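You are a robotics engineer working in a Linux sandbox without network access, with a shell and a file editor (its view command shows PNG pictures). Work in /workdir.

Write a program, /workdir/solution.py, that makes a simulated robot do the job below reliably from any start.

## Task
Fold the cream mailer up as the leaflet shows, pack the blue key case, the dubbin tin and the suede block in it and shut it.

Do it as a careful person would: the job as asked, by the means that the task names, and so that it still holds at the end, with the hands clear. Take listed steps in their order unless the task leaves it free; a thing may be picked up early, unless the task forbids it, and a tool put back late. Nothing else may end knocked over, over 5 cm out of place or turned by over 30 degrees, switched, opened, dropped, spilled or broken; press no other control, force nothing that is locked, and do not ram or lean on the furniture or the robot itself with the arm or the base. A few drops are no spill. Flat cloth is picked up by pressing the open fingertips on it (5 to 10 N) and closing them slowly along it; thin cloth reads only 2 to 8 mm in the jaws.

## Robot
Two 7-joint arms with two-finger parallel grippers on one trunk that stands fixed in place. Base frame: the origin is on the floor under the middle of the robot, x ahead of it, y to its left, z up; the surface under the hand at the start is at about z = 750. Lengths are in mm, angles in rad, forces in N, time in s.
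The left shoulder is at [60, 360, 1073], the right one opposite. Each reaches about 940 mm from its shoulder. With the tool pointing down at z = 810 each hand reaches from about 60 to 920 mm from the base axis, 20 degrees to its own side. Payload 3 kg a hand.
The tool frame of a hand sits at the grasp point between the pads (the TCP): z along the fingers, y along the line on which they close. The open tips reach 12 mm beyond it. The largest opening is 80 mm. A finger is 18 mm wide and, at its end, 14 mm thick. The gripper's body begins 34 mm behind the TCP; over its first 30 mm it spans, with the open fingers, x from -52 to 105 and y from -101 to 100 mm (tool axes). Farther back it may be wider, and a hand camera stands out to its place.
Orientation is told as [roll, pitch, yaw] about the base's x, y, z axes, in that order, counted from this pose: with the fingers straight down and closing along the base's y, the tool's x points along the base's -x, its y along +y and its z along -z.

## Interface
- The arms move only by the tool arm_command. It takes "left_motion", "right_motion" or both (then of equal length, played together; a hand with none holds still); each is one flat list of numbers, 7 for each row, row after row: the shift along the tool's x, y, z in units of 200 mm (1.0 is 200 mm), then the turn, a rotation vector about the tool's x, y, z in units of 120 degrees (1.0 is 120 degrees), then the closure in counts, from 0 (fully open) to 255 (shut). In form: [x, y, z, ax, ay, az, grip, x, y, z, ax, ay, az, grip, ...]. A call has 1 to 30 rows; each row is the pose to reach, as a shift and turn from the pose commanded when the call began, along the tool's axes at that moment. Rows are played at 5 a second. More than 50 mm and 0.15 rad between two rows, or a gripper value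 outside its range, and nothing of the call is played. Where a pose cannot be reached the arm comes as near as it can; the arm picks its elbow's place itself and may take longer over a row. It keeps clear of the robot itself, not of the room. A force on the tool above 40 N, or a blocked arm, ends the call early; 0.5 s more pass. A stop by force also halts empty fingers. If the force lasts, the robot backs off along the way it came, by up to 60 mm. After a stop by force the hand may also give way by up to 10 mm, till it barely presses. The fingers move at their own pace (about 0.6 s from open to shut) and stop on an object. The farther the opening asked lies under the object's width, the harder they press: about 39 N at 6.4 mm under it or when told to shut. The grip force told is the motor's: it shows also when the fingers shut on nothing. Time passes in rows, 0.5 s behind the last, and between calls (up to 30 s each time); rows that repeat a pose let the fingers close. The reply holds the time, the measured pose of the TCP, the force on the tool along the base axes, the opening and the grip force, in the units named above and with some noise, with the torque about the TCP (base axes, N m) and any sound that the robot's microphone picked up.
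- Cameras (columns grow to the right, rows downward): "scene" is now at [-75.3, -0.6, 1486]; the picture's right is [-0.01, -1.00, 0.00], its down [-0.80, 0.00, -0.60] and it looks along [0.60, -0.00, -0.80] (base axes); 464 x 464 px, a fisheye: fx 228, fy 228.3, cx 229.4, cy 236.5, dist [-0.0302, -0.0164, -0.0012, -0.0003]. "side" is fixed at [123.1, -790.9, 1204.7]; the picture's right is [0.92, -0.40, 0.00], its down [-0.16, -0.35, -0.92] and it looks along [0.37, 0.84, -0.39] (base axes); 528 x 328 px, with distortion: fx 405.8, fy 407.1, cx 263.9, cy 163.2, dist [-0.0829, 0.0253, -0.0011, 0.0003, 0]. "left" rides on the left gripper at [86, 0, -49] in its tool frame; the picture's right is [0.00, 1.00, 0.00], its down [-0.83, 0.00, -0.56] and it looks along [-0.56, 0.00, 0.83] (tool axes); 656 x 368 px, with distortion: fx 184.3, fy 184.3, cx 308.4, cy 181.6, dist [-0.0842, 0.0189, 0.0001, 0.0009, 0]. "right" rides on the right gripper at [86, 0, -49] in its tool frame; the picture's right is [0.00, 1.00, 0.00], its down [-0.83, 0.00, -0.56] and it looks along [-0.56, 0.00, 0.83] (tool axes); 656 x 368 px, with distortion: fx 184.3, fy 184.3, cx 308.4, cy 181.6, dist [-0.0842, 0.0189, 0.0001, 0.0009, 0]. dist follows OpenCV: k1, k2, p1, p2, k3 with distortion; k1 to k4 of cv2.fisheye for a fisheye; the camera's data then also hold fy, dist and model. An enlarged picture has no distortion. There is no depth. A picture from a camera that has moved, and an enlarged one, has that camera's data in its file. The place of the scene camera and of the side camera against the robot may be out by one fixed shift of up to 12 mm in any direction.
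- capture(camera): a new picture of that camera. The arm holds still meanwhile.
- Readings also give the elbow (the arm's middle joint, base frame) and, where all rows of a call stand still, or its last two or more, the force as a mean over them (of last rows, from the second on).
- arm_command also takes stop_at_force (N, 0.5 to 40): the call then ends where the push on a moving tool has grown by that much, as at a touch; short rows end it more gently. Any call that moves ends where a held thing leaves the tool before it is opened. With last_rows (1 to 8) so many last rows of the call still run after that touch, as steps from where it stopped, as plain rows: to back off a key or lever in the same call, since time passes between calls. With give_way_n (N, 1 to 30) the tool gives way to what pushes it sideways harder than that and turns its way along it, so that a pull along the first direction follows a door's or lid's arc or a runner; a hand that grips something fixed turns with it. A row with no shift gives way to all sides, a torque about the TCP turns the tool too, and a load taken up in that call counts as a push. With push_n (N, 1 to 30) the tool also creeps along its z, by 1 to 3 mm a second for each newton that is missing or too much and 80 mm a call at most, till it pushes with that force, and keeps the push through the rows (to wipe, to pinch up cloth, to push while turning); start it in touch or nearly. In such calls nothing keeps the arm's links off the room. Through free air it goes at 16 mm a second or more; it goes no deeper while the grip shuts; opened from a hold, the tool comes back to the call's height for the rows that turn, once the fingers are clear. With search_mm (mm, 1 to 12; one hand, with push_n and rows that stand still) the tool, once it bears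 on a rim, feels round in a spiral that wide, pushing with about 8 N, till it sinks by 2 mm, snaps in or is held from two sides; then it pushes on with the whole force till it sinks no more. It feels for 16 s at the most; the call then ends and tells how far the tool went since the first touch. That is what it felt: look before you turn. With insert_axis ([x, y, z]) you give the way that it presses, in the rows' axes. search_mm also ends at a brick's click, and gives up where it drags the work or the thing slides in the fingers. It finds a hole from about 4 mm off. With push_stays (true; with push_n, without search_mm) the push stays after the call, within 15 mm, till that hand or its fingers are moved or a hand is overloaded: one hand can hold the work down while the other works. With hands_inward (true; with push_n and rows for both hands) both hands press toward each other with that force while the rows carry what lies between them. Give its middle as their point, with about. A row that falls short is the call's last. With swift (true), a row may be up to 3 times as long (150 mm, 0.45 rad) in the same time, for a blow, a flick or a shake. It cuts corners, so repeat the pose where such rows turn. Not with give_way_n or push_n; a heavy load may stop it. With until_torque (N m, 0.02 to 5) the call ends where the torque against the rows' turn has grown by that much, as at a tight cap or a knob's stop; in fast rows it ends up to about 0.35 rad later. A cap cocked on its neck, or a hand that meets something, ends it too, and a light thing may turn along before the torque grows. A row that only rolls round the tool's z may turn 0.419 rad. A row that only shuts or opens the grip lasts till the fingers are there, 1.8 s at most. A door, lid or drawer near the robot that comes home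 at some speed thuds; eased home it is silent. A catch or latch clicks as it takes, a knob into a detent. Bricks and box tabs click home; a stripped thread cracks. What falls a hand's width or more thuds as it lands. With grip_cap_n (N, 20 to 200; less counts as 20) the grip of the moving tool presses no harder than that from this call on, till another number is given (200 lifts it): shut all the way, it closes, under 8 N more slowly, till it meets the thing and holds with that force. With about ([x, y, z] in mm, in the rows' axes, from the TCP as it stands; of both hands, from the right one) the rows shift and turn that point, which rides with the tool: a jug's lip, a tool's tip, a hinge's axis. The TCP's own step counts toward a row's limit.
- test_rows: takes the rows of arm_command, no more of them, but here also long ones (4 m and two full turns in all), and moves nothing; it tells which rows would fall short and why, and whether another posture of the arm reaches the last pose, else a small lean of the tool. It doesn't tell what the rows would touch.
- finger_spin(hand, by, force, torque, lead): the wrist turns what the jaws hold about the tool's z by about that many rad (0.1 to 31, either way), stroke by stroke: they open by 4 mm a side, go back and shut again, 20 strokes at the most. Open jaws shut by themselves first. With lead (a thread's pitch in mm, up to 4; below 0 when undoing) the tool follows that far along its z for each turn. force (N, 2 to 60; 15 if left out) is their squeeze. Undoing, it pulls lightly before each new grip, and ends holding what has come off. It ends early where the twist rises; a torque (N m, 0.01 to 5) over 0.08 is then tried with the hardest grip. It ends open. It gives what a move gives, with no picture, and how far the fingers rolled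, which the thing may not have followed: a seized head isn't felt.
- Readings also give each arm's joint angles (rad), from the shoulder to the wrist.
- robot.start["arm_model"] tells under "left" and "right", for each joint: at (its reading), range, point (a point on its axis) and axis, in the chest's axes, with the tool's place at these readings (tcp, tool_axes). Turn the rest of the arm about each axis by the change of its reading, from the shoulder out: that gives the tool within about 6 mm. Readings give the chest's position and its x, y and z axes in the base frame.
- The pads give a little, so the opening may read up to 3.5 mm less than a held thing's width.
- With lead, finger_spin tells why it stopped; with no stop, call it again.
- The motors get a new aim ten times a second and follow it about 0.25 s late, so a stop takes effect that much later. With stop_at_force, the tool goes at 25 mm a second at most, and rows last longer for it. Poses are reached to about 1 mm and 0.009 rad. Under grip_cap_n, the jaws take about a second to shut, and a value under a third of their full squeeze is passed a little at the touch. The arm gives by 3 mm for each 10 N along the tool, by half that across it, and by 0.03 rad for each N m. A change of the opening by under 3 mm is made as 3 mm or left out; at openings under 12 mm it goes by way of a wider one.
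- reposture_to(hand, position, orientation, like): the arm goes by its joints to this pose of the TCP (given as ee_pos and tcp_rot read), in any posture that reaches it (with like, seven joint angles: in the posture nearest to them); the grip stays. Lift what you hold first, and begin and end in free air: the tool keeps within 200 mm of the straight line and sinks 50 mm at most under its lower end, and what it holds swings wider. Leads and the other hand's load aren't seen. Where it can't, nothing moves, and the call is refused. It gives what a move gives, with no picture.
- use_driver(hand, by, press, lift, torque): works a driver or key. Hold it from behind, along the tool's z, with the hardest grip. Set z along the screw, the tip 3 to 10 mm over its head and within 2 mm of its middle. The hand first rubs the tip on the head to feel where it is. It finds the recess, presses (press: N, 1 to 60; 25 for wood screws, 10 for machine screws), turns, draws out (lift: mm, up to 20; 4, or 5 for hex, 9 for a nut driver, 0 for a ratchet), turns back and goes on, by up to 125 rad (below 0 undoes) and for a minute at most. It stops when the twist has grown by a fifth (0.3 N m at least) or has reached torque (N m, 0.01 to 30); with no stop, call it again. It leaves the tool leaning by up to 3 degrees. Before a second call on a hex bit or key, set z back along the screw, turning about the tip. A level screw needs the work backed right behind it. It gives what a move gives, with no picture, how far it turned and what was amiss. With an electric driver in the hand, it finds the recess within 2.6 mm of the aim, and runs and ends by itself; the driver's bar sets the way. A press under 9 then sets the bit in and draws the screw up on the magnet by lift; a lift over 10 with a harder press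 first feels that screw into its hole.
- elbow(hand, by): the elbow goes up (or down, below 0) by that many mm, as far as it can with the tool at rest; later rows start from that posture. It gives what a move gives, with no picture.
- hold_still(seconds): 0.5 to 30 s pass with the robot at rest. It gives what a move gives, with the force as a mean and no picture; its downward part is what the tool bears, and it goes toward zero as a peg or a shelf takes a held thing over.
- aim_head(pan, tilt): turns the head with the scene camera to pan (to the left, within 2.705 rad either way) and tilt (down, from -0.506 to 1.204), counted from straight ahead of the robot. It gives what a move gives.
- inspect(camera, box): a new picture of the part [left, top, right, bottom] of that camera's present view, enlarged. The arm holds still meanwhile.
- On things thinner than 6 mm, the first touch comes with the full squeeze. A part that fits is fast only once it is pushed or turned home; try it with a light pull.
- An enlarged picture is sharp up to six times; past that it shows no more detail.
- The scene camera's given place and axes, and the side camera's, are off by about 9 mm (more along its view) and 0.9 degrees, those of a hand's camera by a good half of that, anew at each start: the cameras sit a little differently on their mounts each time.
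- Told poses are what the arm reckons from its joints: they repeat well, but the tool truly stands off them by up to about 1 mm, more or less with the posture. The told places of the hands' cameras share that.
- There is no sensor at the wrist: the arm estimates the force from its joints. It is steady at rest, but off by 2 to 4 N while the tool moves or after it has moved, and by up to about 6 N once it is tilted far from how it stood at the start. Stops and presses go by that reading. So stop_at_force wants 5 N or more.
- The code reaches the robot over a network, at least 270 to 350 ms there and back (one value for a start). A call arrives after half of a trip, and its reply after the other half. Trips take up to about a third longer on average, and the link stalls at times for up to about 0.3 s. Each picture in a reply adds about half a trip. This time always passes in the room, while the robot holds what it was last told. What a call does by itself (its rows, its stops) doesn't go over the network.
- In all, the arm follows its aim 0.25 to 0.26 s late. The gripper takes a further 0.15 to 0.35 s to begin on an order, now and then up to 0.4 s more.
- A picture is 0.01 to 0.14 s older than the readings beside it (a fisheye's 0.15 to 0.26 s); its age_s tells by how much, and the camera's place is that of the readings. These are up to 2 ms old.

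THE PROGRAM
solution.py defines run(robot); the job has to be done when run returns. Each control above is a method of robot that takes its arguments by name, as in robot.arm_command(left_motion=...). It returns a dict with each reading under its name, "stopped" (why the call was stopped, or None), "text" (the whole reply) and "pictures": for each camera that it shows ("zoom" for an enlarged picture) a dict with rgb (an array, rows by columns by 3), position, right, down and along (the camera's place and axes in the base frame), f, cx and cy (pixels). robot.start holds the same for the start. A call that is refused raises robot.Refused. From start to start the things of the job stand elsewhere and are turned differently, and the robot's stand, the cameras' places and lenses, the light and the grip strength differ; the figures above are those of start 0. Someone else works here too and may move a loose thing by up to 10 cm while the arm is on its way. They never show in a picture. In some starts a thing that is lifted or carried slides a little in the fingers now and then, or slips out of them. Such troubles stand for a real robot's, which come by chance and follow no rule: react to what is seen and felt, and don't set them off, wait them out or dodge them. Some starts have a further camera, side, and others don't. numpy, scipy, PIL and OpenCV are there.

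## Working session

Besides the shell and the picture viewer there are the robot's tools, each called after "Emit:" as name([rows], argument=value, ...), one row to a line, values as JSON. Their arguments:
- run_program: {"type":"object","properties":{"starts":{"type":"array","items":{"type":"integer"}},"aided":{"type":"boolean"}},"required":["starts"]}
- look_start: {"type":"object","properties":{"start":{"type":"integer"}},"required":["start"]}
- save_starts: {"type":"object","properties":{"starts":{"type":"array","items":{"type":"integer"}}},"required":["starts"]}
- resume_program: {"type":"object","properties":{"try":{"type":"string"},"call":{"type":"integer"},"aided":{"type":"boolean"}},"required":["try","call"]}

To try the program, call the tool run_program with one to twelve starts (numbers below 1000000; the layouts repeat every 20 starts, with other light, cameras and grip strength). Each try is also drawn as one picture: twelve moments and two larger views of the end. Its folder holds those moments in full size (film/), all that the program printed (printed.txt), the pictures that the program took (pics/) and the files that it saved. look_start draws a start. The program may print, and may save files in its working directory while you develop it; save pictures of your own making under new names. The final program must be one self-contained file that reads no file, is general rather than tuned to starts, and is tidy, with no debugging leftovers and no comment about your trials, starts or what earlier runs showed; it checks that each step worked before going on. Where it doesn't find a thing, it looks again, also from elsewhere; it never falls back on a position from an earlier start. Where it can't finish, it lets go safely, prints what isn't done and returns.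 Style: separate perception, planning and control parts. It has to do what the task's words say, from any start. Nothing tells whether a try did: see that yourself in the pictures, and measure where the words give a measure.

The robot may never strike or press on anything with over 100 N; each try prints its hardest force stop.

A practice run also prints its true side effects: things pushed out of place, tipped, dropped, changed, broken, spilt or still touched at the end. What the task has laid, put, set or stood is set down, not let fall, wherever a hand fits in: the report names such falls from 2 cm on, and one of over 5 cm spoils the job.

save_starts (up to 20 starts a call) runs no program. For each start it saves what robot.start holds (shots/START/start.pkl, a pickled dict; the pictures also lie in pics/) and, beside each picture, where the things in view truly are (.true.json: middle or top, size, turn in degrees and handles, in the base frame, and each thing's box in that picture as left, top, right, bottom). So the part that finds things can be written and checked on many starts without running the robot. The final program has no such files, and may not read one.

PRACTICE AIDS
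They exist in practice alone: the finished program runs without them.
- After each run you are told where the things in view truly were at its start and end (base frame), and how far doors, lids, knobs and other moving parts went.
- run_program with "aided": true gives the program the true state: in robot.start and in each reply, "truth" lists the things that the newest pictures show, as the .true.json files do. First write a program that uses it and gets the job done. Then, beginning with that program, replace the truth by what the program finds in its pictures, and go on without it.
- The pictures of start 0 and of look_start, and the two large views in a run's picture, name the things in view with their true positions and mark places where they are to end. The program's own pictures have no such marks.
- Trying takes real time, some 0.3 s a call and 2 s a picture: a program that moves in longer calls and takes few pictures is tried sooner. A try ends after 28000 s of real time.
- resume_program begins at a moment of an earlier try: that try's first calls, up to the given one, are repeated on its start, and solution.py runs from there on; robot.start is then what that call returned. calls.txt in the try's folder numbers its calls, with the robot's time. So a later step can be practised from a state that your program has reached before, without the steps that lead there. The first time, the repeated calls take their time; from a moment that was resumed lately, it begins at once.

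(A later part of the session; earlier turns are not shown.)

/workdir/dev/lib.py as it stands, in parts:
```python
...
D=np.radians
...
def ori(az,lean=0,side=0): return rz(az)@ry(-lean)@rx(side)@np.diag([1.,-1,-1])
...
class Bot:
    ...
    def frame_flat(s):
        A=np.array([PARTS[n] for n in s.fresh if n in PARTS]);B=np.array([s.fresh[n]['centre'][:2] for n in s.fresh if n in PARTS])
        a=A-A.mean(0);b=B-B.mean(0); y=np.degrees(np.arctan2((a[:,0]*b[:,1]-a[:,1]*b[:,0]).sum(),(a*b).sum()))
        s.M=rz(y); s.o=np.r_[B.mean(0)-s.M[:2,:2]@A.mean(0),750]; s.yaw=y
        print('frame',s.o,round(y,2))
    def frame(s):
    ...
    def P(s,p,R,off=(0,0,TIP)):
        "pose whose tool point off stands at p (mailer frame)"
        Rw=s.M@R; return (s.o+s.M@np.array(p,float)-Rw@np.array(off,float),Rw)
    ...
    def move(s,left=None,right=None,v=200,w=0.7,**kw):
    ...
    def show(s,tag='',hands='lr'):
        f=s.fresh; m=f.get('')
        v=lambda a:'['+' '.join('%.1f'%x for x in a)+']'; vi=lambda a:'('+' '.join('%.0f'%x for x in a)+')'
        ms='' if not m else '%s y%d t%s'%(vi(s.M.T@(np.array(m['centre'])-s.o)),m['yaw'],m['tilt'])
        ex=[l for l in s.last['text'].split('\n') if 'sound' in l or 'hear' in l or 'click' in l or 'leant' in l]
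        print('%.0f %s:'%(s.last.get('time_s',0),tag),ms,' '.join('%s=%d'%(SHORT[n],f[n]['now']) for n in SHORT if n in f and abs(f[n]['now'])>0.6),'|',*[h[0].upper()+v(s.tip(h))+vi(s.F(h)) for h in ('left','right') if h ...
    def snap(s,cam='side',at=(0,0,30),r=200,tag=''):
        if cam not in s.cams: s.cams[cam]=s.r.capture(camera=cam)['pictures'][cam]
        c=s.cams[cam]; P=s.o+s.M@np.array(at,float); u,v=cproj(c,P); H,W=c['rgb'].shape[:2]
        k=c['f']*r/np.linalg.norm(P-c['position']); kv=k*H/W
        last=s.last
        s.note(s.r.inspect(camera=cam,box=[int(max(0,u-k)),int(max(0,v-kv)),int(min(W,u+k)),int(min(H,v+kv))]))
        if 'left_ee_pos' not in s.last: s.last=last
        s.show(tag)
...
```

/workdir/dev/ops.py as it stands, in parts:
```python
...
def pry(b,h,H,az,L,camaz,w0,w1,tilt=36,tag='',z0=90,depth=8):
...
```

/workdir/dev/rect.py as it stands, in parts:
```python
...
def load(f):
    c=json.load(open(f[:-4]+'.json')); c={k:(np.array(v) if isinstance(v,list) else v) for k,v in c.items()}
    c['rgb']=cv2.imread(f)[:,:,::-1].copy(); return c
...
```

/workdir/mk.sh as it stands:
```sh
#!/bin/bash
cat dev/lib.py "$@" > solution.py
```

```bash
cd /workdir; ls; cat dev/lib.py; cat dev/ops.py; cat dev/e4.py
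```

```text
dev
mk.sh
pics
runs
sheet.py
shots
solution.py
start0
import numpy as np, cv2, time
from scipy.spatial.transform import Rotation as Rot
np.set_printoptions(precision=1, suppress=True, linewidth=200)
D=np.radians
R0=np.diag([-1.,1,-1])
TIP=12.0
def rx(a): return Rot.from_rotvec([D(a),0,0]).as_matrix()
def ry(a): return Rot.from_rotvec([0,D(a),0]).as_matrix()
def rz(a): return Rot.from_rotvec([0,0,D(a)]).as_matrix()
def ori(az,lean=0,side=0): return rz(az)@ry(-lean)@rx(side)@np.diag([1.,-1,-1])
def rpy2R(e): return Rot.from_euler('xyz',e).as_matrix()@R0
def R2rpy(R): return Rot.from_matrix(R@R0).as_euler('xyz')
def counts(w): return float(np.clip(255*(1-w/80),0,255))
def cproj(c,P):
    d=np.asarray(P,float)-c['position']; x=d@c['right']; y=d@c['down']; z=d@c['along']
    fy=c.get('fy',c['f'])
    if c.get('model')=='fisheye':
        r=np.hypot(x,y); th=np.arctan2(r,z); k=c['dist']; t=th*(1+k[0]*th**2+k[1]*th**4+k[2]*th**6+k[3]*th**8)
        return np.stack([c['cx']+c['f']*t*x/r,c['cy']+fy*t*y/r],-1)
    x=x/z;y=y/z
    if 'dist' in c:
        k1,k2,p1,p2,k3=c['dist']; r2=x*x+y*y; s=1+k1*r2+k2*r2**2+k3*r2**3
        x,y=x*s+2*p1*x*y+p2*(r2+2*x*x),y*s+p1*(r2+2*y*y)+2*p2*x*y
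    return np.stack([c['cx']+c['f']*x,c['cy']+fy*y],-1)
PARTS={'':(0,0),'back wall':(0,87),'front wall':(0,-86.7),'lid':(0,172.2),'tuck flap':(0,254),
 'left inner wall':(-191.1,0),'right inner wall':(191.1,0),'left outer wall':(-124.1,0),'right outer wall':(124.1,0),
 'left wall top':(-157.6,0),'right wall top':(157.6,0),'left lid wing':(-104.6,173),'right lid wing':(104.6,173),
 'left back ear':(-115,85.5),'right back ear':(115,85.5),'left front ear':(-115,-85.5),'right front ear':(115,-85.5)}
SHORT={'back wall':'B','front wall':'F','lid':'L','tuck flap':'T','left inner wall':'lI','right inner wall':'rI','left outer wall':'lO','right outer wall':'rO','left wall top':'lT','right wall top':'rT','left lid wing':'lW','right lid wing':'rW','left back ear':'lb','right back ear':'rb','left front ear':'lf','right front ear':'rf'}
class Bot:
    def __init__(s,robot):
        s.r=robot; s.last=robot.start; s.cmd={}; s.g={}; s.cams=dict(robot.start.get('pictures',{}))
        for h in ('left','right'): s.sync(h); s.g[h]=s.last[h+'_grip_width']
        s.o=np.array([0,0,750.]); s.M=np.eye(3); s.th={}
        s.note(s.last)
    def note(s,r):
        s.last=r
        s.fresh={t['name'].replace('cream mailer','').strip():t for t in r.get('truth',[])}
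        s.th.update(s.fresh)
        return r
    def sync(s,h): s.cmd[h]=(np.array(s.last[h+'_ee_pos'],float),rpy2R(s.last[h+'_tcp_rot']))
    def frame_flat(s):
        A=np.array([PARTS[n] for n in s.fresh if n in PARTS]);B=np.array([s.fresh[n]['centre'][:2] for n in s.fresh if n in PARTS])
        a=A-A.mean(0);b=B-B.mean(0); y=np.degrees(np.arctan2((a[:,0]*b[:,1]-a[:,1]*b[:,0]).sum(),(a*b).sum()))
        s.M=rz(y); s.o=np.r_[B.mean(0)-s.M[:2,:2]@A.mean(0),750]; s.yaw=y
        print('frame',s.o,round(y,2))
    def frame(s):
        PV={'back wall':(0,56.5),'front wall':(0,-56.5),'left outer wall':(-93.2,0),'right outer wall':(93.2,0)}
        m=s.fresh['']; A=[(0,0)]+[PV[n] for n in PV if n in s.fresh]; B=[m['centre'][:2]]+[s.fresh[n]['pivot'][:2] for n in PV if n in s.fresh]
        A=np.array(A,float);B=np.array(B,float);a=A-A.mean(0);b=B-B.mean(0)
        y=m['yaw']
        if len(A)>3:
            y2=np.degrees(np.arctan2((a[:,0]*b[:,1]-a[:,1]*b[:,0]).sum(),(a*b).sum())); y+=np.clip((y2-y+180)%360-180,-.5,.5)*.6
        s.M=rz(y); s.o=np.r_[B.mean(0)-s.M[:2,:2]@A.mean(0),750]; s.yaw=y
        print('frame',s.o,round(y,2))
    def P(s,p,R,off=(0,0,TIP)):
        "pose whose tool point off stands at p (mailer frame)"
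        Rw=s.M@R; return (s.o+s.M@np.array(p,float)-Rw@np.array(off,float),Rw)
    def tip(s,h):
        R=rpy2R(s.last[h+'_tcp_rot']); return s.M.T@(np.array(s.last[h+'_ee_pos'])+R[:,2]*TIP-s.o)
    def go(s,h,pose,like=None):
        kw={} if like is None else dict(like=like)
        s.note(s.r.reposture_to(hand=h,position=[float(v) for v in pose[0]],orientation=[float(v) for v in R2rpy(pose[1])],**kw)); s.sync(h)
    def path(s,h,wps,v,w):
        rows=[];p0,Ra=s.cmd[h];g=s.g[h]
        for wp in wps:
            if isinstance(wp,(int,float)): g=wp; rows.append((p0,Ra,g)); continue
            p1,Rb=wp[:2]
            if len(wp)>2: g=wp[2]
            rv=Rot.from_matrix(Ra.T@Rb).as_rotvec()
            n=max(1,int(np.ceil(max(np.linalg.norm(p1-p0)/(v/5),np.linalg.norm(rv)/(w/5))-1e-6)))
            for i in range(1,n+1): rows.append((p0+(p1-p0)*i/n,Ra@Rot.from_rotvec(rv*i/n).as_matrix(),g))
            p0,Ra=p1,Rb
        return rows
    def move(s,left=None,right=None,v=200,w=0.7,**kw):
        rows={h:s.path(h,x,v,w) for h,x in (('left',left),('right',right)) if x}
        n=max(map(len,rows.values()))
        for h in rows: rows[h]+=[rows[h][-1]]*(n-len(rows[h]))
        for i in range(0,n,30):
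            a={}
            for h in rows:
                p0,Ra=s.cmd[h]; a[h+'_motion']=[float(x) for p,R,g in rows[h][i:i+30] for x in (*(Ra.T@(p-p0)/200),*(Rot.from_matrix(Ra.T@R).as_rotvec()/D(120)),counts(g))]
            r=s.note(s.r.arm_command(**a,**kw))
            for h in rows:
                p,R,g=rows[h][i:i+30][-1]; s.cmd[h]=(p,R); s.g[h]=g
                e=np.linalg.norm(p-r[h+'_ee_pos'])
                if r['stopped'] or 'push_n' in kw or h+' hand out of reach' in r['text']:
                    if not (kw.get('stop_at_force') or 'push_n' in kw): print('  !!',h,'err %.1f'%e,r['stopped'],[l for l in r['text'].split('\n') if not l.startswith(('left_','right_','chest','head','time'))and 'allow a turn' not in l])
                    s.sync(h)
            if r['stopped']: return r
            if 'out of reach' in r['text']: raise SystemExit('reach')
        return r
    def F(s,h): return s.M.T@np.array(s.last[h+'_contact_force'])
    def show(s,tag='',hands='lr'):
        f=s.fresh; m=f.get('')
        v=lambda a:'['+' '.join('%.1f'%x for x in a)+']'; vi=lambda a:'('+' '.join('%.0f'%x for x in a)+')'
        ms='' if not m else '%s y%d t%s'%(vi(s.M.T@(np.array(m['centre'])-s.o)),m['yaw'],m['tilt'])
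        ex=[l for l in s.last['text'].split('\n') if 'sound' in l or 'hear' in l or 'click' in l or 'leant' in l]
        print('%.0f %s:'%(s.last.get('time_s',0),tag),ms,' '.join('%s=%d'%(SHORT[n],f[n]['now']) for n in SHORT if n in f and abs(f[n]['now'])>0.6),'|',*[h[0].upper()+v(s.tip(h))+vi(s.F(h)) for h in ('left','right') if h[0] in hands],*ex)
    def snap(s,cam='side',at=(0,0,30),r=200,tag=''):
        if cam not in s.cams: s.cams[cam]=s.r.capture(camera=cam)['pictures'][cam]
        c=s.cams[cam]; P=s.o+s.M@np.array(at,float); u,v=cproj(c,P); H,W=c['rgb'].shape[:2]
        k=c['f']*r/np.linalg.norm(P-c['position']); kv=k*H/W
        last=s.last
        s.note(s.r.inspect(camera=cam,box=[int(max(0,u-k)),int(max(0,v-kv)),int(min(W,u+k)),int(min(H,v+kv))]))
        if 'left_ee_pos' not in s.last: s.last=last
        s.show(tag)
def both(**k): return k
def hp(H,az,r,t,n=0,dz=0):
    "point at radius r, fold angle t, n off the outer face, about hinge H with outward azimuth az"
    u=np.array([np.cos(D(az)),np.sin(D(az)),0]); c,s=np.cos(D(t)),np.sin(D(t))
    return np.array([H[0],H[1],1.5])+u*(r*c+n*s)+np.array([0,0,r*s-n*c+dz])
class Pad:
    def __init__(s,b,h,H,az,L,camaz,w=56):
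        s.b,s.h,s.H,s.az,s.L,s.camaz,s.w=b,h,H,az,L,camaz,w
        s.sg=1 if (camaz-az)%360==270 else -1
    def at(s,p,lean=4): return s.b.P(p,ori(s.camaz,0,-lean*s.sg),(0,-s.sg*s.w/2,12))
    def flat(s,r,z,lean=4): return s.at(hp(s.H,s.az,r,0,0,z-1.5),lean)
    def mv(s,w,tag,**k): s.b.move(**{s.h:w},**k); s.b.show(tag,s.h[0])
    def arc(s,t,pre):
        L=s.L
        if t<=90: return s.at(hp(s.H,s.az,L-np.interp(t,[50,90],[pre,1]),t,np.interp(t,[50,90],[0,1.5]),-np.interp(t,[0,45,80],[.3,1.8,10])))
        return s.at(hp(s.H,s.az,L-11,t,1.5),np.interp(t,[90,130],[4,0]))
    def fold(s,ts,pre=3.5):
        L=s.L
        s.b.move(**{s.h:[s.flat(L+10,80)+(s.w,),s.flat(L+8,12)]})
        s.mv([s.flat(L+6,4),s.flat(L+5,2.5),s.flat(L+5,1.2),s.flat(L+2,1.2),s.flat(L,1.2),s.flat(L-pre/2,1.2),s.flat(L-pre,1.2)],'in',v=40)
        for t in ts: s.mv([s.arc(x,pre) for x in t],'t%d'%t[-1])
def hold(b,h,p,az,lean=-8,w=70,depth=6,z0=70):
    R=ori(az,lean); off=(8*np.sign(-lean),0,12)
    b.move(**{h:[b.P((*p,z0),R)+(w,),b.P((*p,9),R,off)]})
    b.move(**{h:[b.P((*p,z),R,off) for z in (6,4.5,3,1.5,3-depth/2-1,3-depth)]}); b.show('hold',h[0])
def up(b,h,dz=90):
    p,R=b.cmd[h]; return (p+[0,0,dz],R)
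def joints(b):
    print('   q',*[np.degrees(b.last[h+'_joint angles']).round().astype(int) for h in ('left','right')])
def tent(b,B,L,A,camaz=0,r=38):
    e=lambda a:np.array([0,np.cos(D(a)),np.sin(D(a))])
    p=np.array([0,56.5,1.5])+60.8*e(B)+110*e(B+L)+r*e(A)
    return b.P(p,rx(A-90)@ori(camaz),(0,0,0))
def pry(b,h,H,az,L,camaz,w0,w1,tilt=36,tag='',z0=90,depth=8):
    "one finger holds the parent panel, the other one's pad lifts the flap by its edge"
    sg=1 if (camaz-az)%360==270 else -1
    u=np.array([np.cos(D(az)),np.sin(D(az)),0]); H=np.array([*H,0.])
    R=lambda t: ori(camaz,0,t*sg)
    mid=H+u*(L+6-w0/2)
    fl=lambda z,t: b.P(mid+[0,0,z],R(t))
    b.move(**{h:[fl(z0,-2)+(w0,),fl(8,-2)]})
    b.move(**{h:[fl(z,-2) for z in (5.5,4,2.5,1,-.5)]+[fl(2-depth/2-1,-1.5),fl(2-depth,-1)]}); b.show(tag+' down',h[0])
    b.move(**{h:[w1,w1,w1]},grip_cap_n=20); w=b.last[h+'_grip_width']; b.show('shut %.1f %.1f'%(w,b.last[h+'_finger_force']),h[0])
    off=np.array([0,sg*(w/2+11),9]); p,R1=b.cmd[h]; piv=b.M.T@(p+R1@off-b.o)
    at=lambda t: b.P(piv,R(t),off)
    for ts in ((1,3,6),(9,12),(18,24),(30,tilt)):
        b.move(**{h:[at(t) for t in ts]}); b.show('tilt %d w %.1f %.1f'%(ts[-1],b.last[h+'_grip_width'],b.last[h+'_finger_force']),h[0])
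    return at
def run(robot):
    b=Bot(robot); b.snap('scene',r=330); b.frame_flat(); b.snap('scene',at=(0,20,0),r=100)
    pry(b,'left',(35,-56.5),-90,60.3,0,80,60)
    b.move(left=[80,80,up(b,'left',40),b.P((35,-200,150),ori(0))]); b.show('rel','l')
    b.snap('scene',at=(0,60,0),r=200); b.frame()
    b.snap('scene',at=(0,200,0),r=100)
    pry(b,'right',(0,227),90,54,0,80,54,depth=10)
    b.move(right=[80,80,up(b,'right',40),b.P((0,260,150),ori(0))]); b.show('rel','r')
```

View /workdir/start0/pics/000_scene.png

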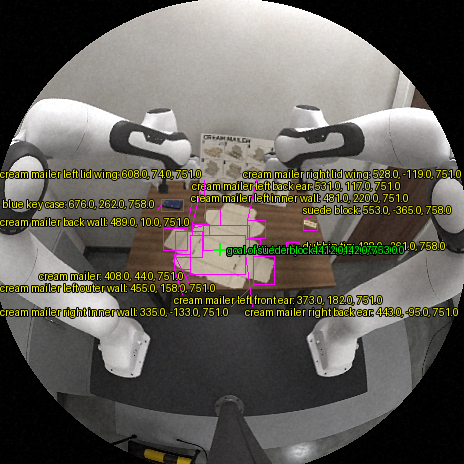

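```bash
cd /workdir; ls pics runs runs/001*/pics runs/016*; cat shots/4/pics/000_scene.true.json | python3 -c "
import json,sys
d=json.load(sys.stdin)
for t in d['things']: print(t)
"
```

```text
pics:
a.png
all_scene.png
b.png
leaf.png
sheet.png

runs:
002_start0
003_start0
004_start0
005_start17
006_start17
007_start17
008_start17
009_start17
010_start17
011_start8
012_start8
013_start4
014_start4
015_start4
016_start4

runs/016_start4:
calls.txt
film
film.png
pics
printed.txt
solution.py
{'name': 'cream mailer', 'centre': [497.0, 30.0, 751.0], 'size': [186.0, 113.0, 3.0], 'yaw': -178.0, 'tilt': 0, 'foot_top_z': [750.0, 753.0], 'box': [211, 207, 241, 243]}
{'name': 'blue key case', 'centre': [624.0, 351.0, 758.0], 'size': [95.0, 50.0, 17.0], 'yaw': 118.0, 'tilt': 0, 'foot_top_z': [750.0, 767.0], 'box': [148, 192, 169, 208]}
{'name': 'cream mailer inside', 'top': [497.0, 26.0, 753.0], 'size': [142.0, 86.0], 'yaw': -178.0}
{'name': 'dubbin tin', 'centre': [708.0, -251.0, 758.0], 'size': [48.0, 48.0, 17.0], 'yaw': -173.0, 'tilt': 0, 'foot_top_z': [750.0, 767.0], 'box': [283, 186, 293, 195]}
{'name': 'suede block', 'centre': [307.0, -217.0, 758.0], 'size': [62.0, 30.0, 17.0], 'yaw': 91.0, 'tilt': 0, 'foot_top_z': [750.0, 767.0], 'box': [282, 261, 300, 270]}
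{'name': 'leaflet', 'centre': [814.0, 124.0, 895.0], 'size': [420.0, 136.0, 290.0], 'yaw': -88.0, 'tilt': 0, 'foot_top_z': [750.0, 1040.0], 'box': [162, 121, 258, 185]}
{'name': 'cream mailer tuck flap', 'centre': [503.0, -224.0, 751.0], 'handles': [[504.0, -243.0, 751.0]], 'moves': 'turns', 'axis': [-1.0, -0.03, 0.0], 'pivot': [503.0, -197.0, 751.0], 'now': -0.0, 'shut_open': [90.0, 0.0], 'box': [278, 211, 295, 241]}
{'name': 'cream mailer lid', 'centre': [501.0, -142.0, 751.0], 'moves': 'turns', 'axis': [-1.0, -0.03, 0.0], 'pivot': [500.0, -87.0, 751.0], 'now': -0.0, 'shut_open': [90.0, 0.0], 'box': [254, 209, 284, 242]}
{'name': 'cream mailer right lid wing', 'centre': [397.0, -145.0, 751.0], 'handles': [[375.0, -157.0, 751.0]], 'moves': 'turns', 'axis': [-0.03, 1.0, 0.0], 'pivot': [419.0, -142.0, 751.0], 'now': 0.0, 'shut_open': [90.0, 0.0], 'box': [257, 241, 281, 253]}
{'name': 'cream mailer left front ear', 'centre': [609.0, 119.0, 751.0], 'handles': [[629.0, 116.0, 751.0]], 'moves': 'turns', 'axis': [0.03, -1.0, 0.0], 'pivot': [584.0, 121.0, 751.0], 'now': -0.0, 'shut_open': [90.0, 0.0], 'box': [201, 198, 213, 208]}
{'name': 'cream mailer left lid wing', 'centre': [606.0, -140.0, 751.0], 'handles': [[627.0, -151.0, 751.0]], 'moves': 'turns', 'axis': [0.03, -1.0, 0.0], 'pivot': [583.0, -138.0, 751.0], 'now': 0.0, 'shut_open': [90.0, 0.0], 'box': [254, 201, 277, 209]}
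{'name': 'cream mailer back wall', 'centre': [499.0, -57.0, 751.0], 'moves': 'turns', 'axis': [-1.0, -0.03, 0.0], 'pivot': [498.0, -26.0, 751.0], 'now': -0.0, 'shut_open': [90.0, 0.0], 'box': [239, 207, 257, 242]}
{'name': 'cream mailer right back ear', 'centre': [384.0, -58.0, 751.0], 'handles': [[364.0, -55.0, 751.0]], 'moves': 'turns', 'axis': [-0.03, 1.0, 0.0], 'pivot': [409.0, -60.0, 751.0], 'now': 0.0, 'shut_open': [90.0, 0.0], 'box': [242, 242, 256, 255]}
{'name': 'cream mailer front wall', 'centre': [494.0, 117.0, 751.0], 'moves': 'turns', 'axis': [1.0, 0.03, 0.0], 'pivot': [495.0, 87.0, 751.0], 'now': 0.0, 'shut_open': [90.0, 0.0], 'box': [196, 208, 214, 242]}
{'name': 'cream mailer left wall top', 'centre': [654.0, 35.0, 751.0], 'moves': 'turns', 'axis': [0.03, -1.0, 0.0], 'pivot': [651.0, 35.0, 751.0], 'now': 0.0, 'shut_open': [90.0, 0.0]}
{'name': 'cream mailer left inner wall', 'centre': [688.0, 35.0, 751.0], 'handles': [[710.0, 36.0, 751.0]], 'moves': 'turns', 'axis': [0.03, -1.0, 0.0], 'pivot': [658.0, 35.0, 751.0], 'now': 0.0, 'shut_open': [90.0, 0.0], 'box': [216, 187, 239, 197]}ls: cannot access 'runs/001*/pics': No such file or directory
```

View /workdir/pics/leaf.png

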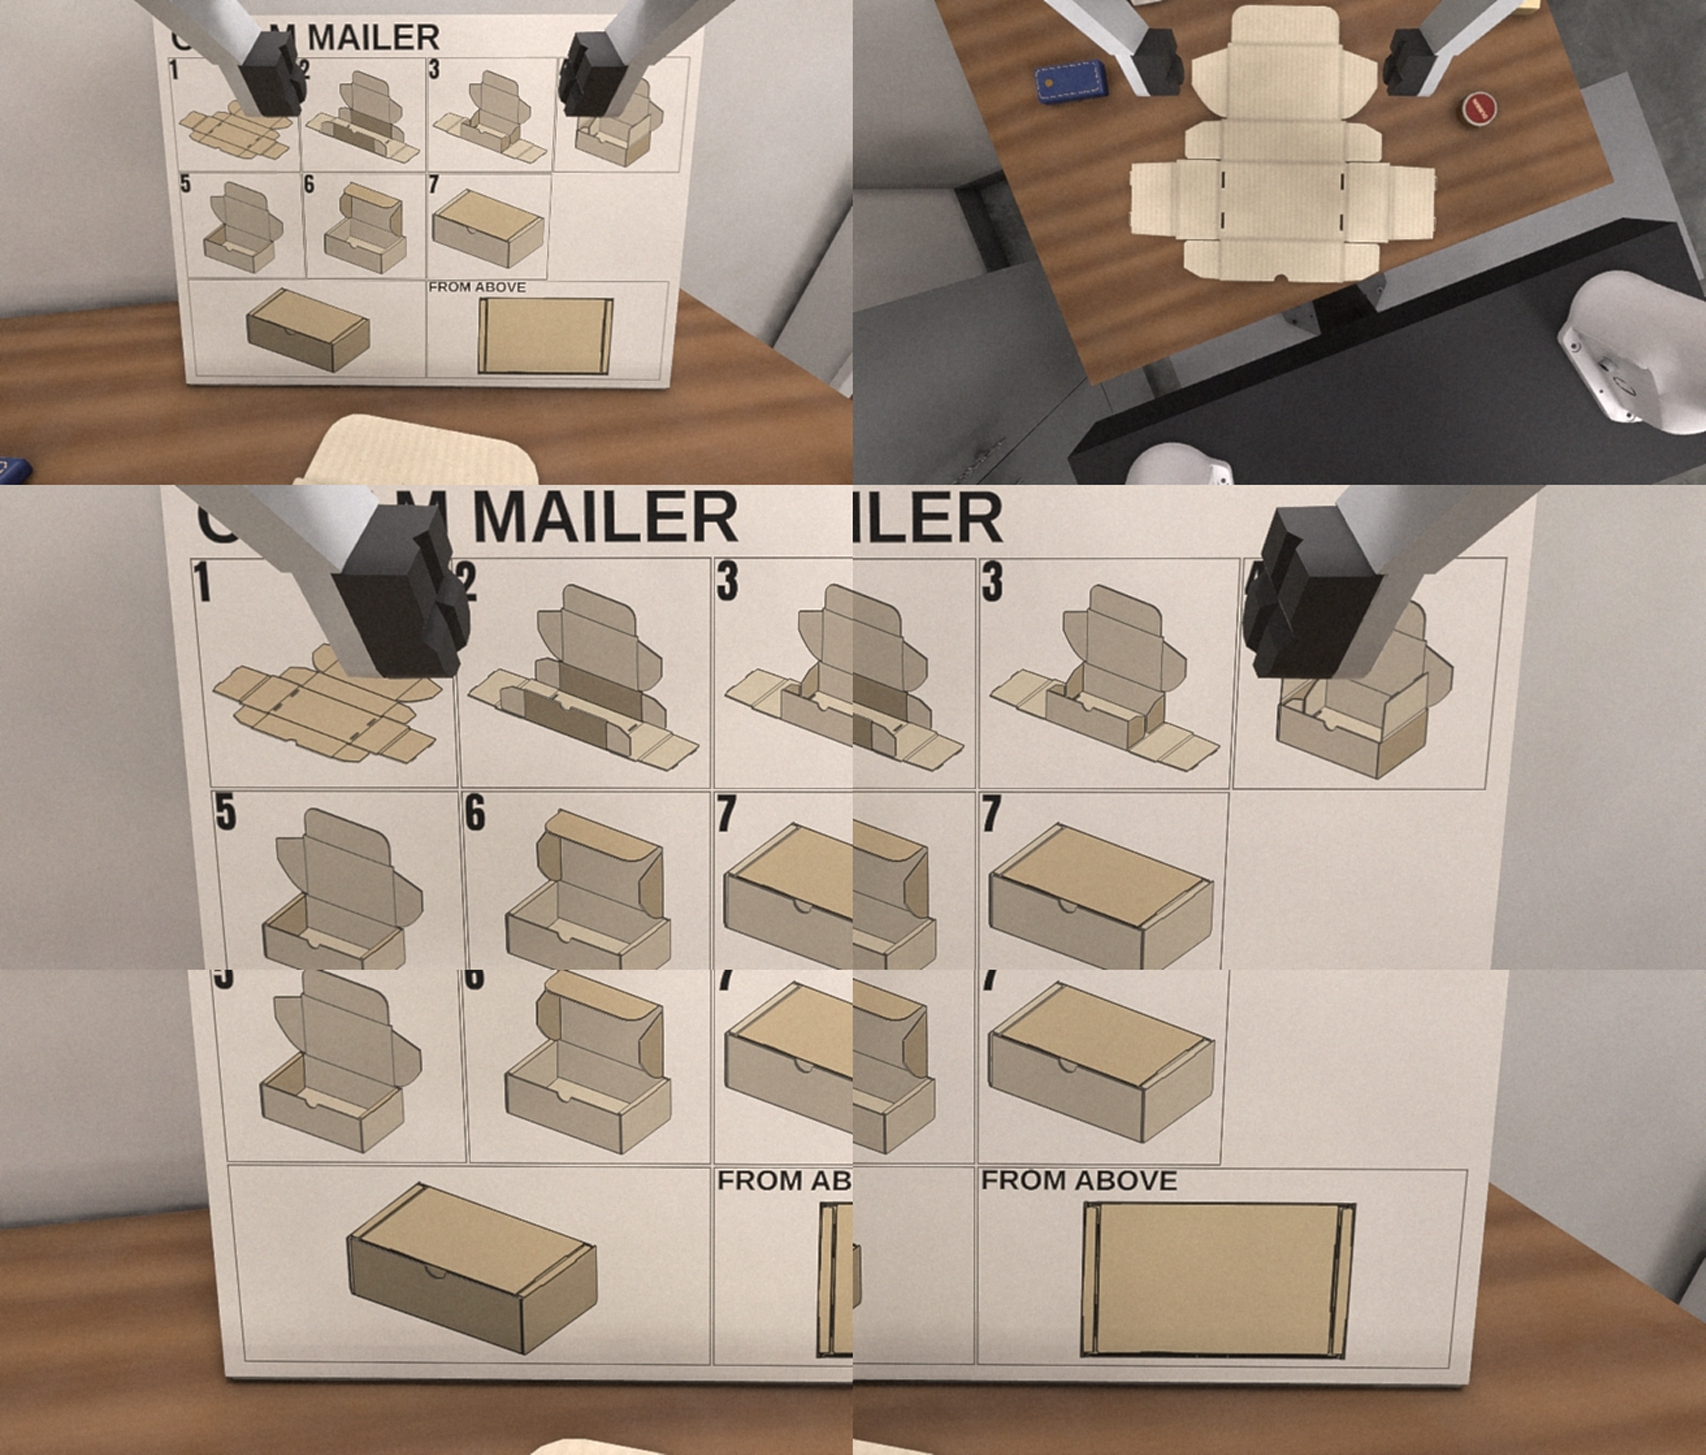

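View /workdir/runs/016_start4/film.png

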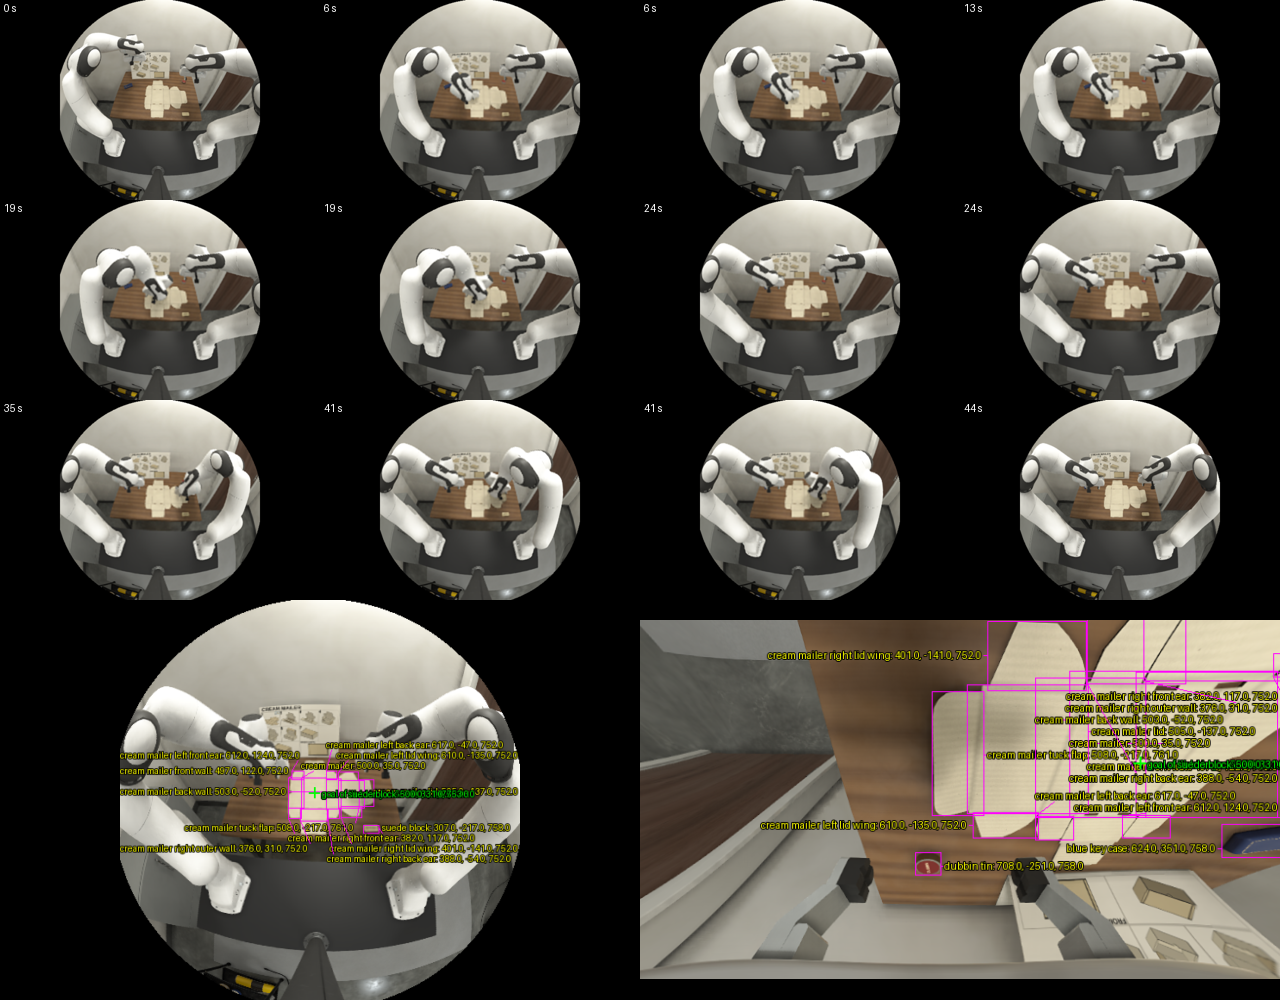

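```bash
cd /workdir; cat runs/016_start4/printed.txt; cat runs/016_start4/calls.txt | cut -c1-150; cat dev/top.py; cat dev/rect.py; cat sheet.py
```

```text
0 : (497 30 1) y-178 t0  | L[650.6 230.8 259.5](0 0 0) R[465.0 -229.3 256.3](0 0 0)
frame [496.6  30.3 750. ] -178.48
0 : (-0 0 1) y-178 t0  | L[-159.2 -196.3 259.5](0 0 0) R[38.5 258.6 256.3](0 0 0)
6  down: (-0 0 1) y-179 t0  | L[34.7 -82.3 2.3](6 -3 19)
13 shut 69.8 15.7: (-0 -1 1) y-179 t0  | L[33.7 -83.2 2.3](4 -7 19)
15 tilt 6 w 68.8 16.7: (-0 0 1) y-179 t0 F=7 | L[33.6 -82.8 6.9](1 -5 16)
16 tilt 12 w 65.8 13.8: (-1 2 1) y-179 t0 F=13 | L[33.0 -81.4 10.4](1 -3 15)
18 tilt 24 w 59.1 0.0: (-1 0 1) y-179 t0  | L[33.2 -77.3 19.5](-4 1 10)
19 tilt 36 w 58.9 0.0: (-1 0 1) y-179 t0  | L[33.5 -72.9 27.9](1 4 8)
23 rel: (-2 6 2) y-178 t0 F=1 | L[35.1 -200.0 149.8](-1 1 -3)
23 : (-2 6 2) y-178 t0 F=1 | L[35.1 -200.0 149.8](-1 1 -3) R[38.7 258.8 256.4](1 -1 1)
frame [498.9  24.4 750. ] -178.24
23 : (-0 0 2) y-178 t0 F=1 | L[36.4 -206.1 149.8](-1 1 -3) R[41.9 252.7 256.4](1 -1 1)
29  down: (-0 0 1) y-178 t0 F=1 | R[-0.0 247.1 1.6](8 2 24)
35 shut 69.1 16.3: (-1 1 2) y-178 t0 F=1 | R[-1.3 249.2 1.6](6 8 23)
37 tilt 6 w 68.5 18.1: (-1 0 2) y-178 t0 F=1 T=8 | R[-2.0 247.8 5.8](3 7 20)
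39 tilt 12 w 67.3 15.1: (-1 -1 2) y-178 t0 F=1 T=16 | R[-2.4 246.8 9.8](2 7 18)
40 tilt 24 w 58.6 10.5: (-1 -2 1) y-178 t0 F=1 T=34 | R[-2.4 245.0 20.0](-3 7 16)
41 tilt 36 w 55.5 3.7: (-0 -2 2) y-178 t0 F=1 T=48 | R[-2.4 239.8 26.2](-2 5 16)
44 rel: (-1 -11 2) y-178 t0 F=1 T=20 lW=0 rW=0 | R[-0.2 259.9 150.6](0 -0 0)
1 0.3 s inspect
2 0.8 s inspect
3 4.1 s arm_command
4 6.5 s arm_command
5 12.7 s arm_command
6 14.7 s arm_command
7 16.4 s arm_command
8 17.7 s arm_command
9 19.0 s arm_command
10 23.1 s arm_command
11 23.4 s inspect
12 24.0 s inspect
13 26.6 s arm_command
14 28.9 s arm_command
15 35.1 s arm_command
16 37.3 s arm_command
17 38.6 s arm_command
18 39.8 s arm_command
19 41.1 s arm_command
20 44.3 s arm_command
import sys; sys.path.insert(0,'dev')
from rect import *
ims=[]
for s in range(20):
    c=load(f'shots/{s}/pics/000_scene.png')
    im=rect(c,(0,0),-90,-560,560,200,1050,0.33,750)[:,:,::-1].copy()
    f=lambda x,y:(int((560-y)*.33),int((1050-x)*.33))
    for x in (300,500,700,900): cv2.line(im,f(x,560),f(x,-560),(255,255,0),1)
    cv2.line(im,f(200,0),f(1050,0),(255,255,0),1)
    cv2.putText(im,str(s),(3,14),0,0.5,(0,255,0),1); ims.append(im)
    th={t['name']:t for fn in glob.glob(f'shots/{s}/pics/*.true.json') for t in json.load(open(fn))['things']}
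    print(s,*['%s(%d %d y%d)'%(n[:3],*th[n]['centre'][:2],th[n]['yaw']) for n in ('cream mailer','blue key case','dubbin tin','suede block') if n in th],[n for n in th if not n.startswith(('cream','blue','dub','sue'))], th['cream mailer']['foot_top_z'] if 'cream mailer' in th else '')
cv2.imwrite('pics/a.png',np.vstack([np.hstack(ims[i:i+5]) for i in range(0,20,5)]))
import cv2,json,numpy as np,glob
def load(f):
    c=json.load(open(f[:-4]+'.json')); c={k:(np.array(v) if isinstance(v,list) else v) for k,v in c.items()}
    c['rgb']=cv2.imread(f)[:,:,::-1].copy(); return c
def proj(c,P):
    d=P-c['position']; x=d@c['right']; y=d@c['down']; z=d@c['along']
    fy=c.get('fy',c['f'])
    if c.get('model')=='fisheye':
        r=np.hypot(x,y); th=np.arctan2(r,z); k=c['dist']; t=th*(1+k[0]*th**2+k[1]*th**4+k[2]*th**6+k[3]*th**8)
        return np.stack([c['cx']+c['f']*t*x/r,c['cy']+fy*t*y/r],-1)
    x=x/z;y=y/z
    if 'dist' in c:
        k1,k2,p1,p2,k3=c['dist']; r2=x*x+y*y; s=1+k1*r2+k2*r2**2+k3*r2**3
        x,y=x*s+2*p1*x*y+p2*(r2+2*x*x),y*s+p1*(r2+2*y*y)+2*p2*x*y
    return np.stack([c['cx']+c['f']*x,c['cy']+fy*y],-1)
def rect(c,o,yaw,x0,x1,y0,y1,s,z=753):
    a=np.radians(yaw); X=np.array([np.cos(a),np.sin(a),0]);Y=np.array([-np.sin(a),np.cos(a),0])
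    u,v=np.meshgrid(np.arange(x0,x1,1/s),np.arange(y1,y0,-1/s))
    P=np.array([o[0],o[1],z])+u[...,None]*X+v[...,None]*Y
    m=proj(c,P).astype('float32')
    return cv2.remap(c['rgb'],m[...,0],m[...,1],cv2.INTER_CUBIC)
import cv2,glob,sys,numpy as np,os
# usage: sheet.py [run dir or -] [cols] [scale] [from] [to] [step]
a=sys.argv[1:]+[None]*6
d=a[0] if a[0] and a[0]!='-' else sorted(glob.glob('runs/*/'))[-1]
if not os.path.isdir(d): d=sorted(glob.glob('runs/'+d+'*/'))[-1]
cols=int(a[1] or 3); sc=float(a[2] or 1)
fs=[f for f in sorted(glob.glob(d+'/pics/*.png'),key=lambda f:int(os.path.basename(f).split('_')[0])) if not os.path.basename(f).startswith('000')]
fs=fs[int(a[3] or 0):int(a[4]) if a[4] else None:int(a[5] or 1)]
W=int(528*sc);H=int(328*sc);ims=[]
for f in fs:
    i=cv2.imread(f); k=min(W/i.shape[1],H/i.shape[0]); i=cv2.resize(i,None,fx=k,fy=k,interpolation=cv2.INTER_AREA)[:H,:W]
    i=cv2.copyMakeBorder(i,0,H-i.shape[0],0,W-i.shape[1],0); cv2.putText(i,os.path.basename(f)[:-4],(3,14),0,0.5,(0,255,0),1); ims.append(i)
while len(ims)%cols: ims.append(ims[0]*0)
cv2.imwrite('pics/sheet.png',np.vstack([np.hstack(ims[i:i+cols]) for i in range(0,len(ims),cols)]))
print(d,len(fs))
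```

```bash
cd /workdir; python3 - <<'E'
s=open('dev/ops.py').read()
i=s.index('def pry(')
s=s[:i]+'''def pry(b,h,H,az,L,camaz,w0,w1,tilt=36,tag='',z0=90,depth=10,more=3,t0=0,gap=6,log=True):
    "one finger holds the parent panel, the other one's pad lifts the flap by its edge"
    sg=1 if (camaz-az)%360==270 else -1
    u=np.array([np.cos(D(az)),np.sin(D(az)),0]); H=np.array([*H,0.])
    R=lambda t: ori(camaz,0,t*sg)
    mid=H+u*(L*np.cos(D(t0))+gap-w0/2)
    fl=lambda z,t: b.P(mid+[0,0,z],R(t))
    b.move(**{h:[fl(z0,-2)+(w0,),fl(8,-2)]})
    b.move(**{h:[fl(z,-2) for z in (5.5,4,2.5,1,-.5)]+[fl(2-depth/2-1,-1.5),fl(2-depth,-1)]}); b.show(tag+' down',h[0])
    b.move(**{h:[w1]},grip_cap_n=20); w=b.last[h+'_grip_width']; b.show('shut %.1f %.1f'%(w,b.last[h+'_finger_force']),h[0])
    off=np.array([0,sg*(w/2+11),9]); p,R1=b.cmd[h]; piv=b.M.T@(p+R1@off-b.o)
    at=lambda t: b.P(piv-[0,0,more*min(t/24,1)],R(t),off)
    for ts in ((1,3,6,9,12),(18,24),(30,tilt)):
        b.move(**{h:[at(t) for t in ts]}); b.show('tilt %d w %.1f %.1f'%(ts[-1],b.last[h+'_grip_width'],b.last[h+'_finger_force']),h[0])
    return at
def unpry(b,h):
    w=min(80,b.last[h+'_grip_width']+4)
    p,R=b.cmd[h]
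    b.move(**{h:[w,(p+[0,0,14],R),(p+[0,0,20],R,80),(p+[0,0,60],R)]},v=60)
'''
open('dev/ops.py','w').write(s)
E
cat > dev/e5.py <<'E'
def run(robot):
    b=Bot(robot); b.snap('scene',r=330); b.frame_flat(); b.snap('scene',at=(0,200,0),r=100)
    pry(b,'right',(0,227),90,54,0,76,46)
    unpry(b,'right'); b.move(right=[b.P((0,300,200),ori(0))]); b.show('rel','r')
    b.snap('scene',at=(0,20,0),r=100); b.frame()
    pry(b,'left',(35,-56.5),-90,60.3,0,80,52)
    unpry(b,'left'); b.move(left=[b.P((35,-110,100),ori(0))]); b.frame(); b.show('rel','l')
    pry(b,'left',(35,-56.5),-90,60.3,0,80,30,t0=b.fresh['front wall']['now'])
    b.move(left=[30]); b.show('more %.1f'%b.last['left_grip_width'],'l')
    b.snap('left',at=(35,-70,30),r=100)
    unpry(b,'left'); b.move(left=[b.P((35,-200,150),ori(0))]); b.show('rel','l')
    b.snap('scene',at=(0,20,0),r=200)
E
./mk.sh dev/ops.py dev/e5.py
```

```text
(no output)
```

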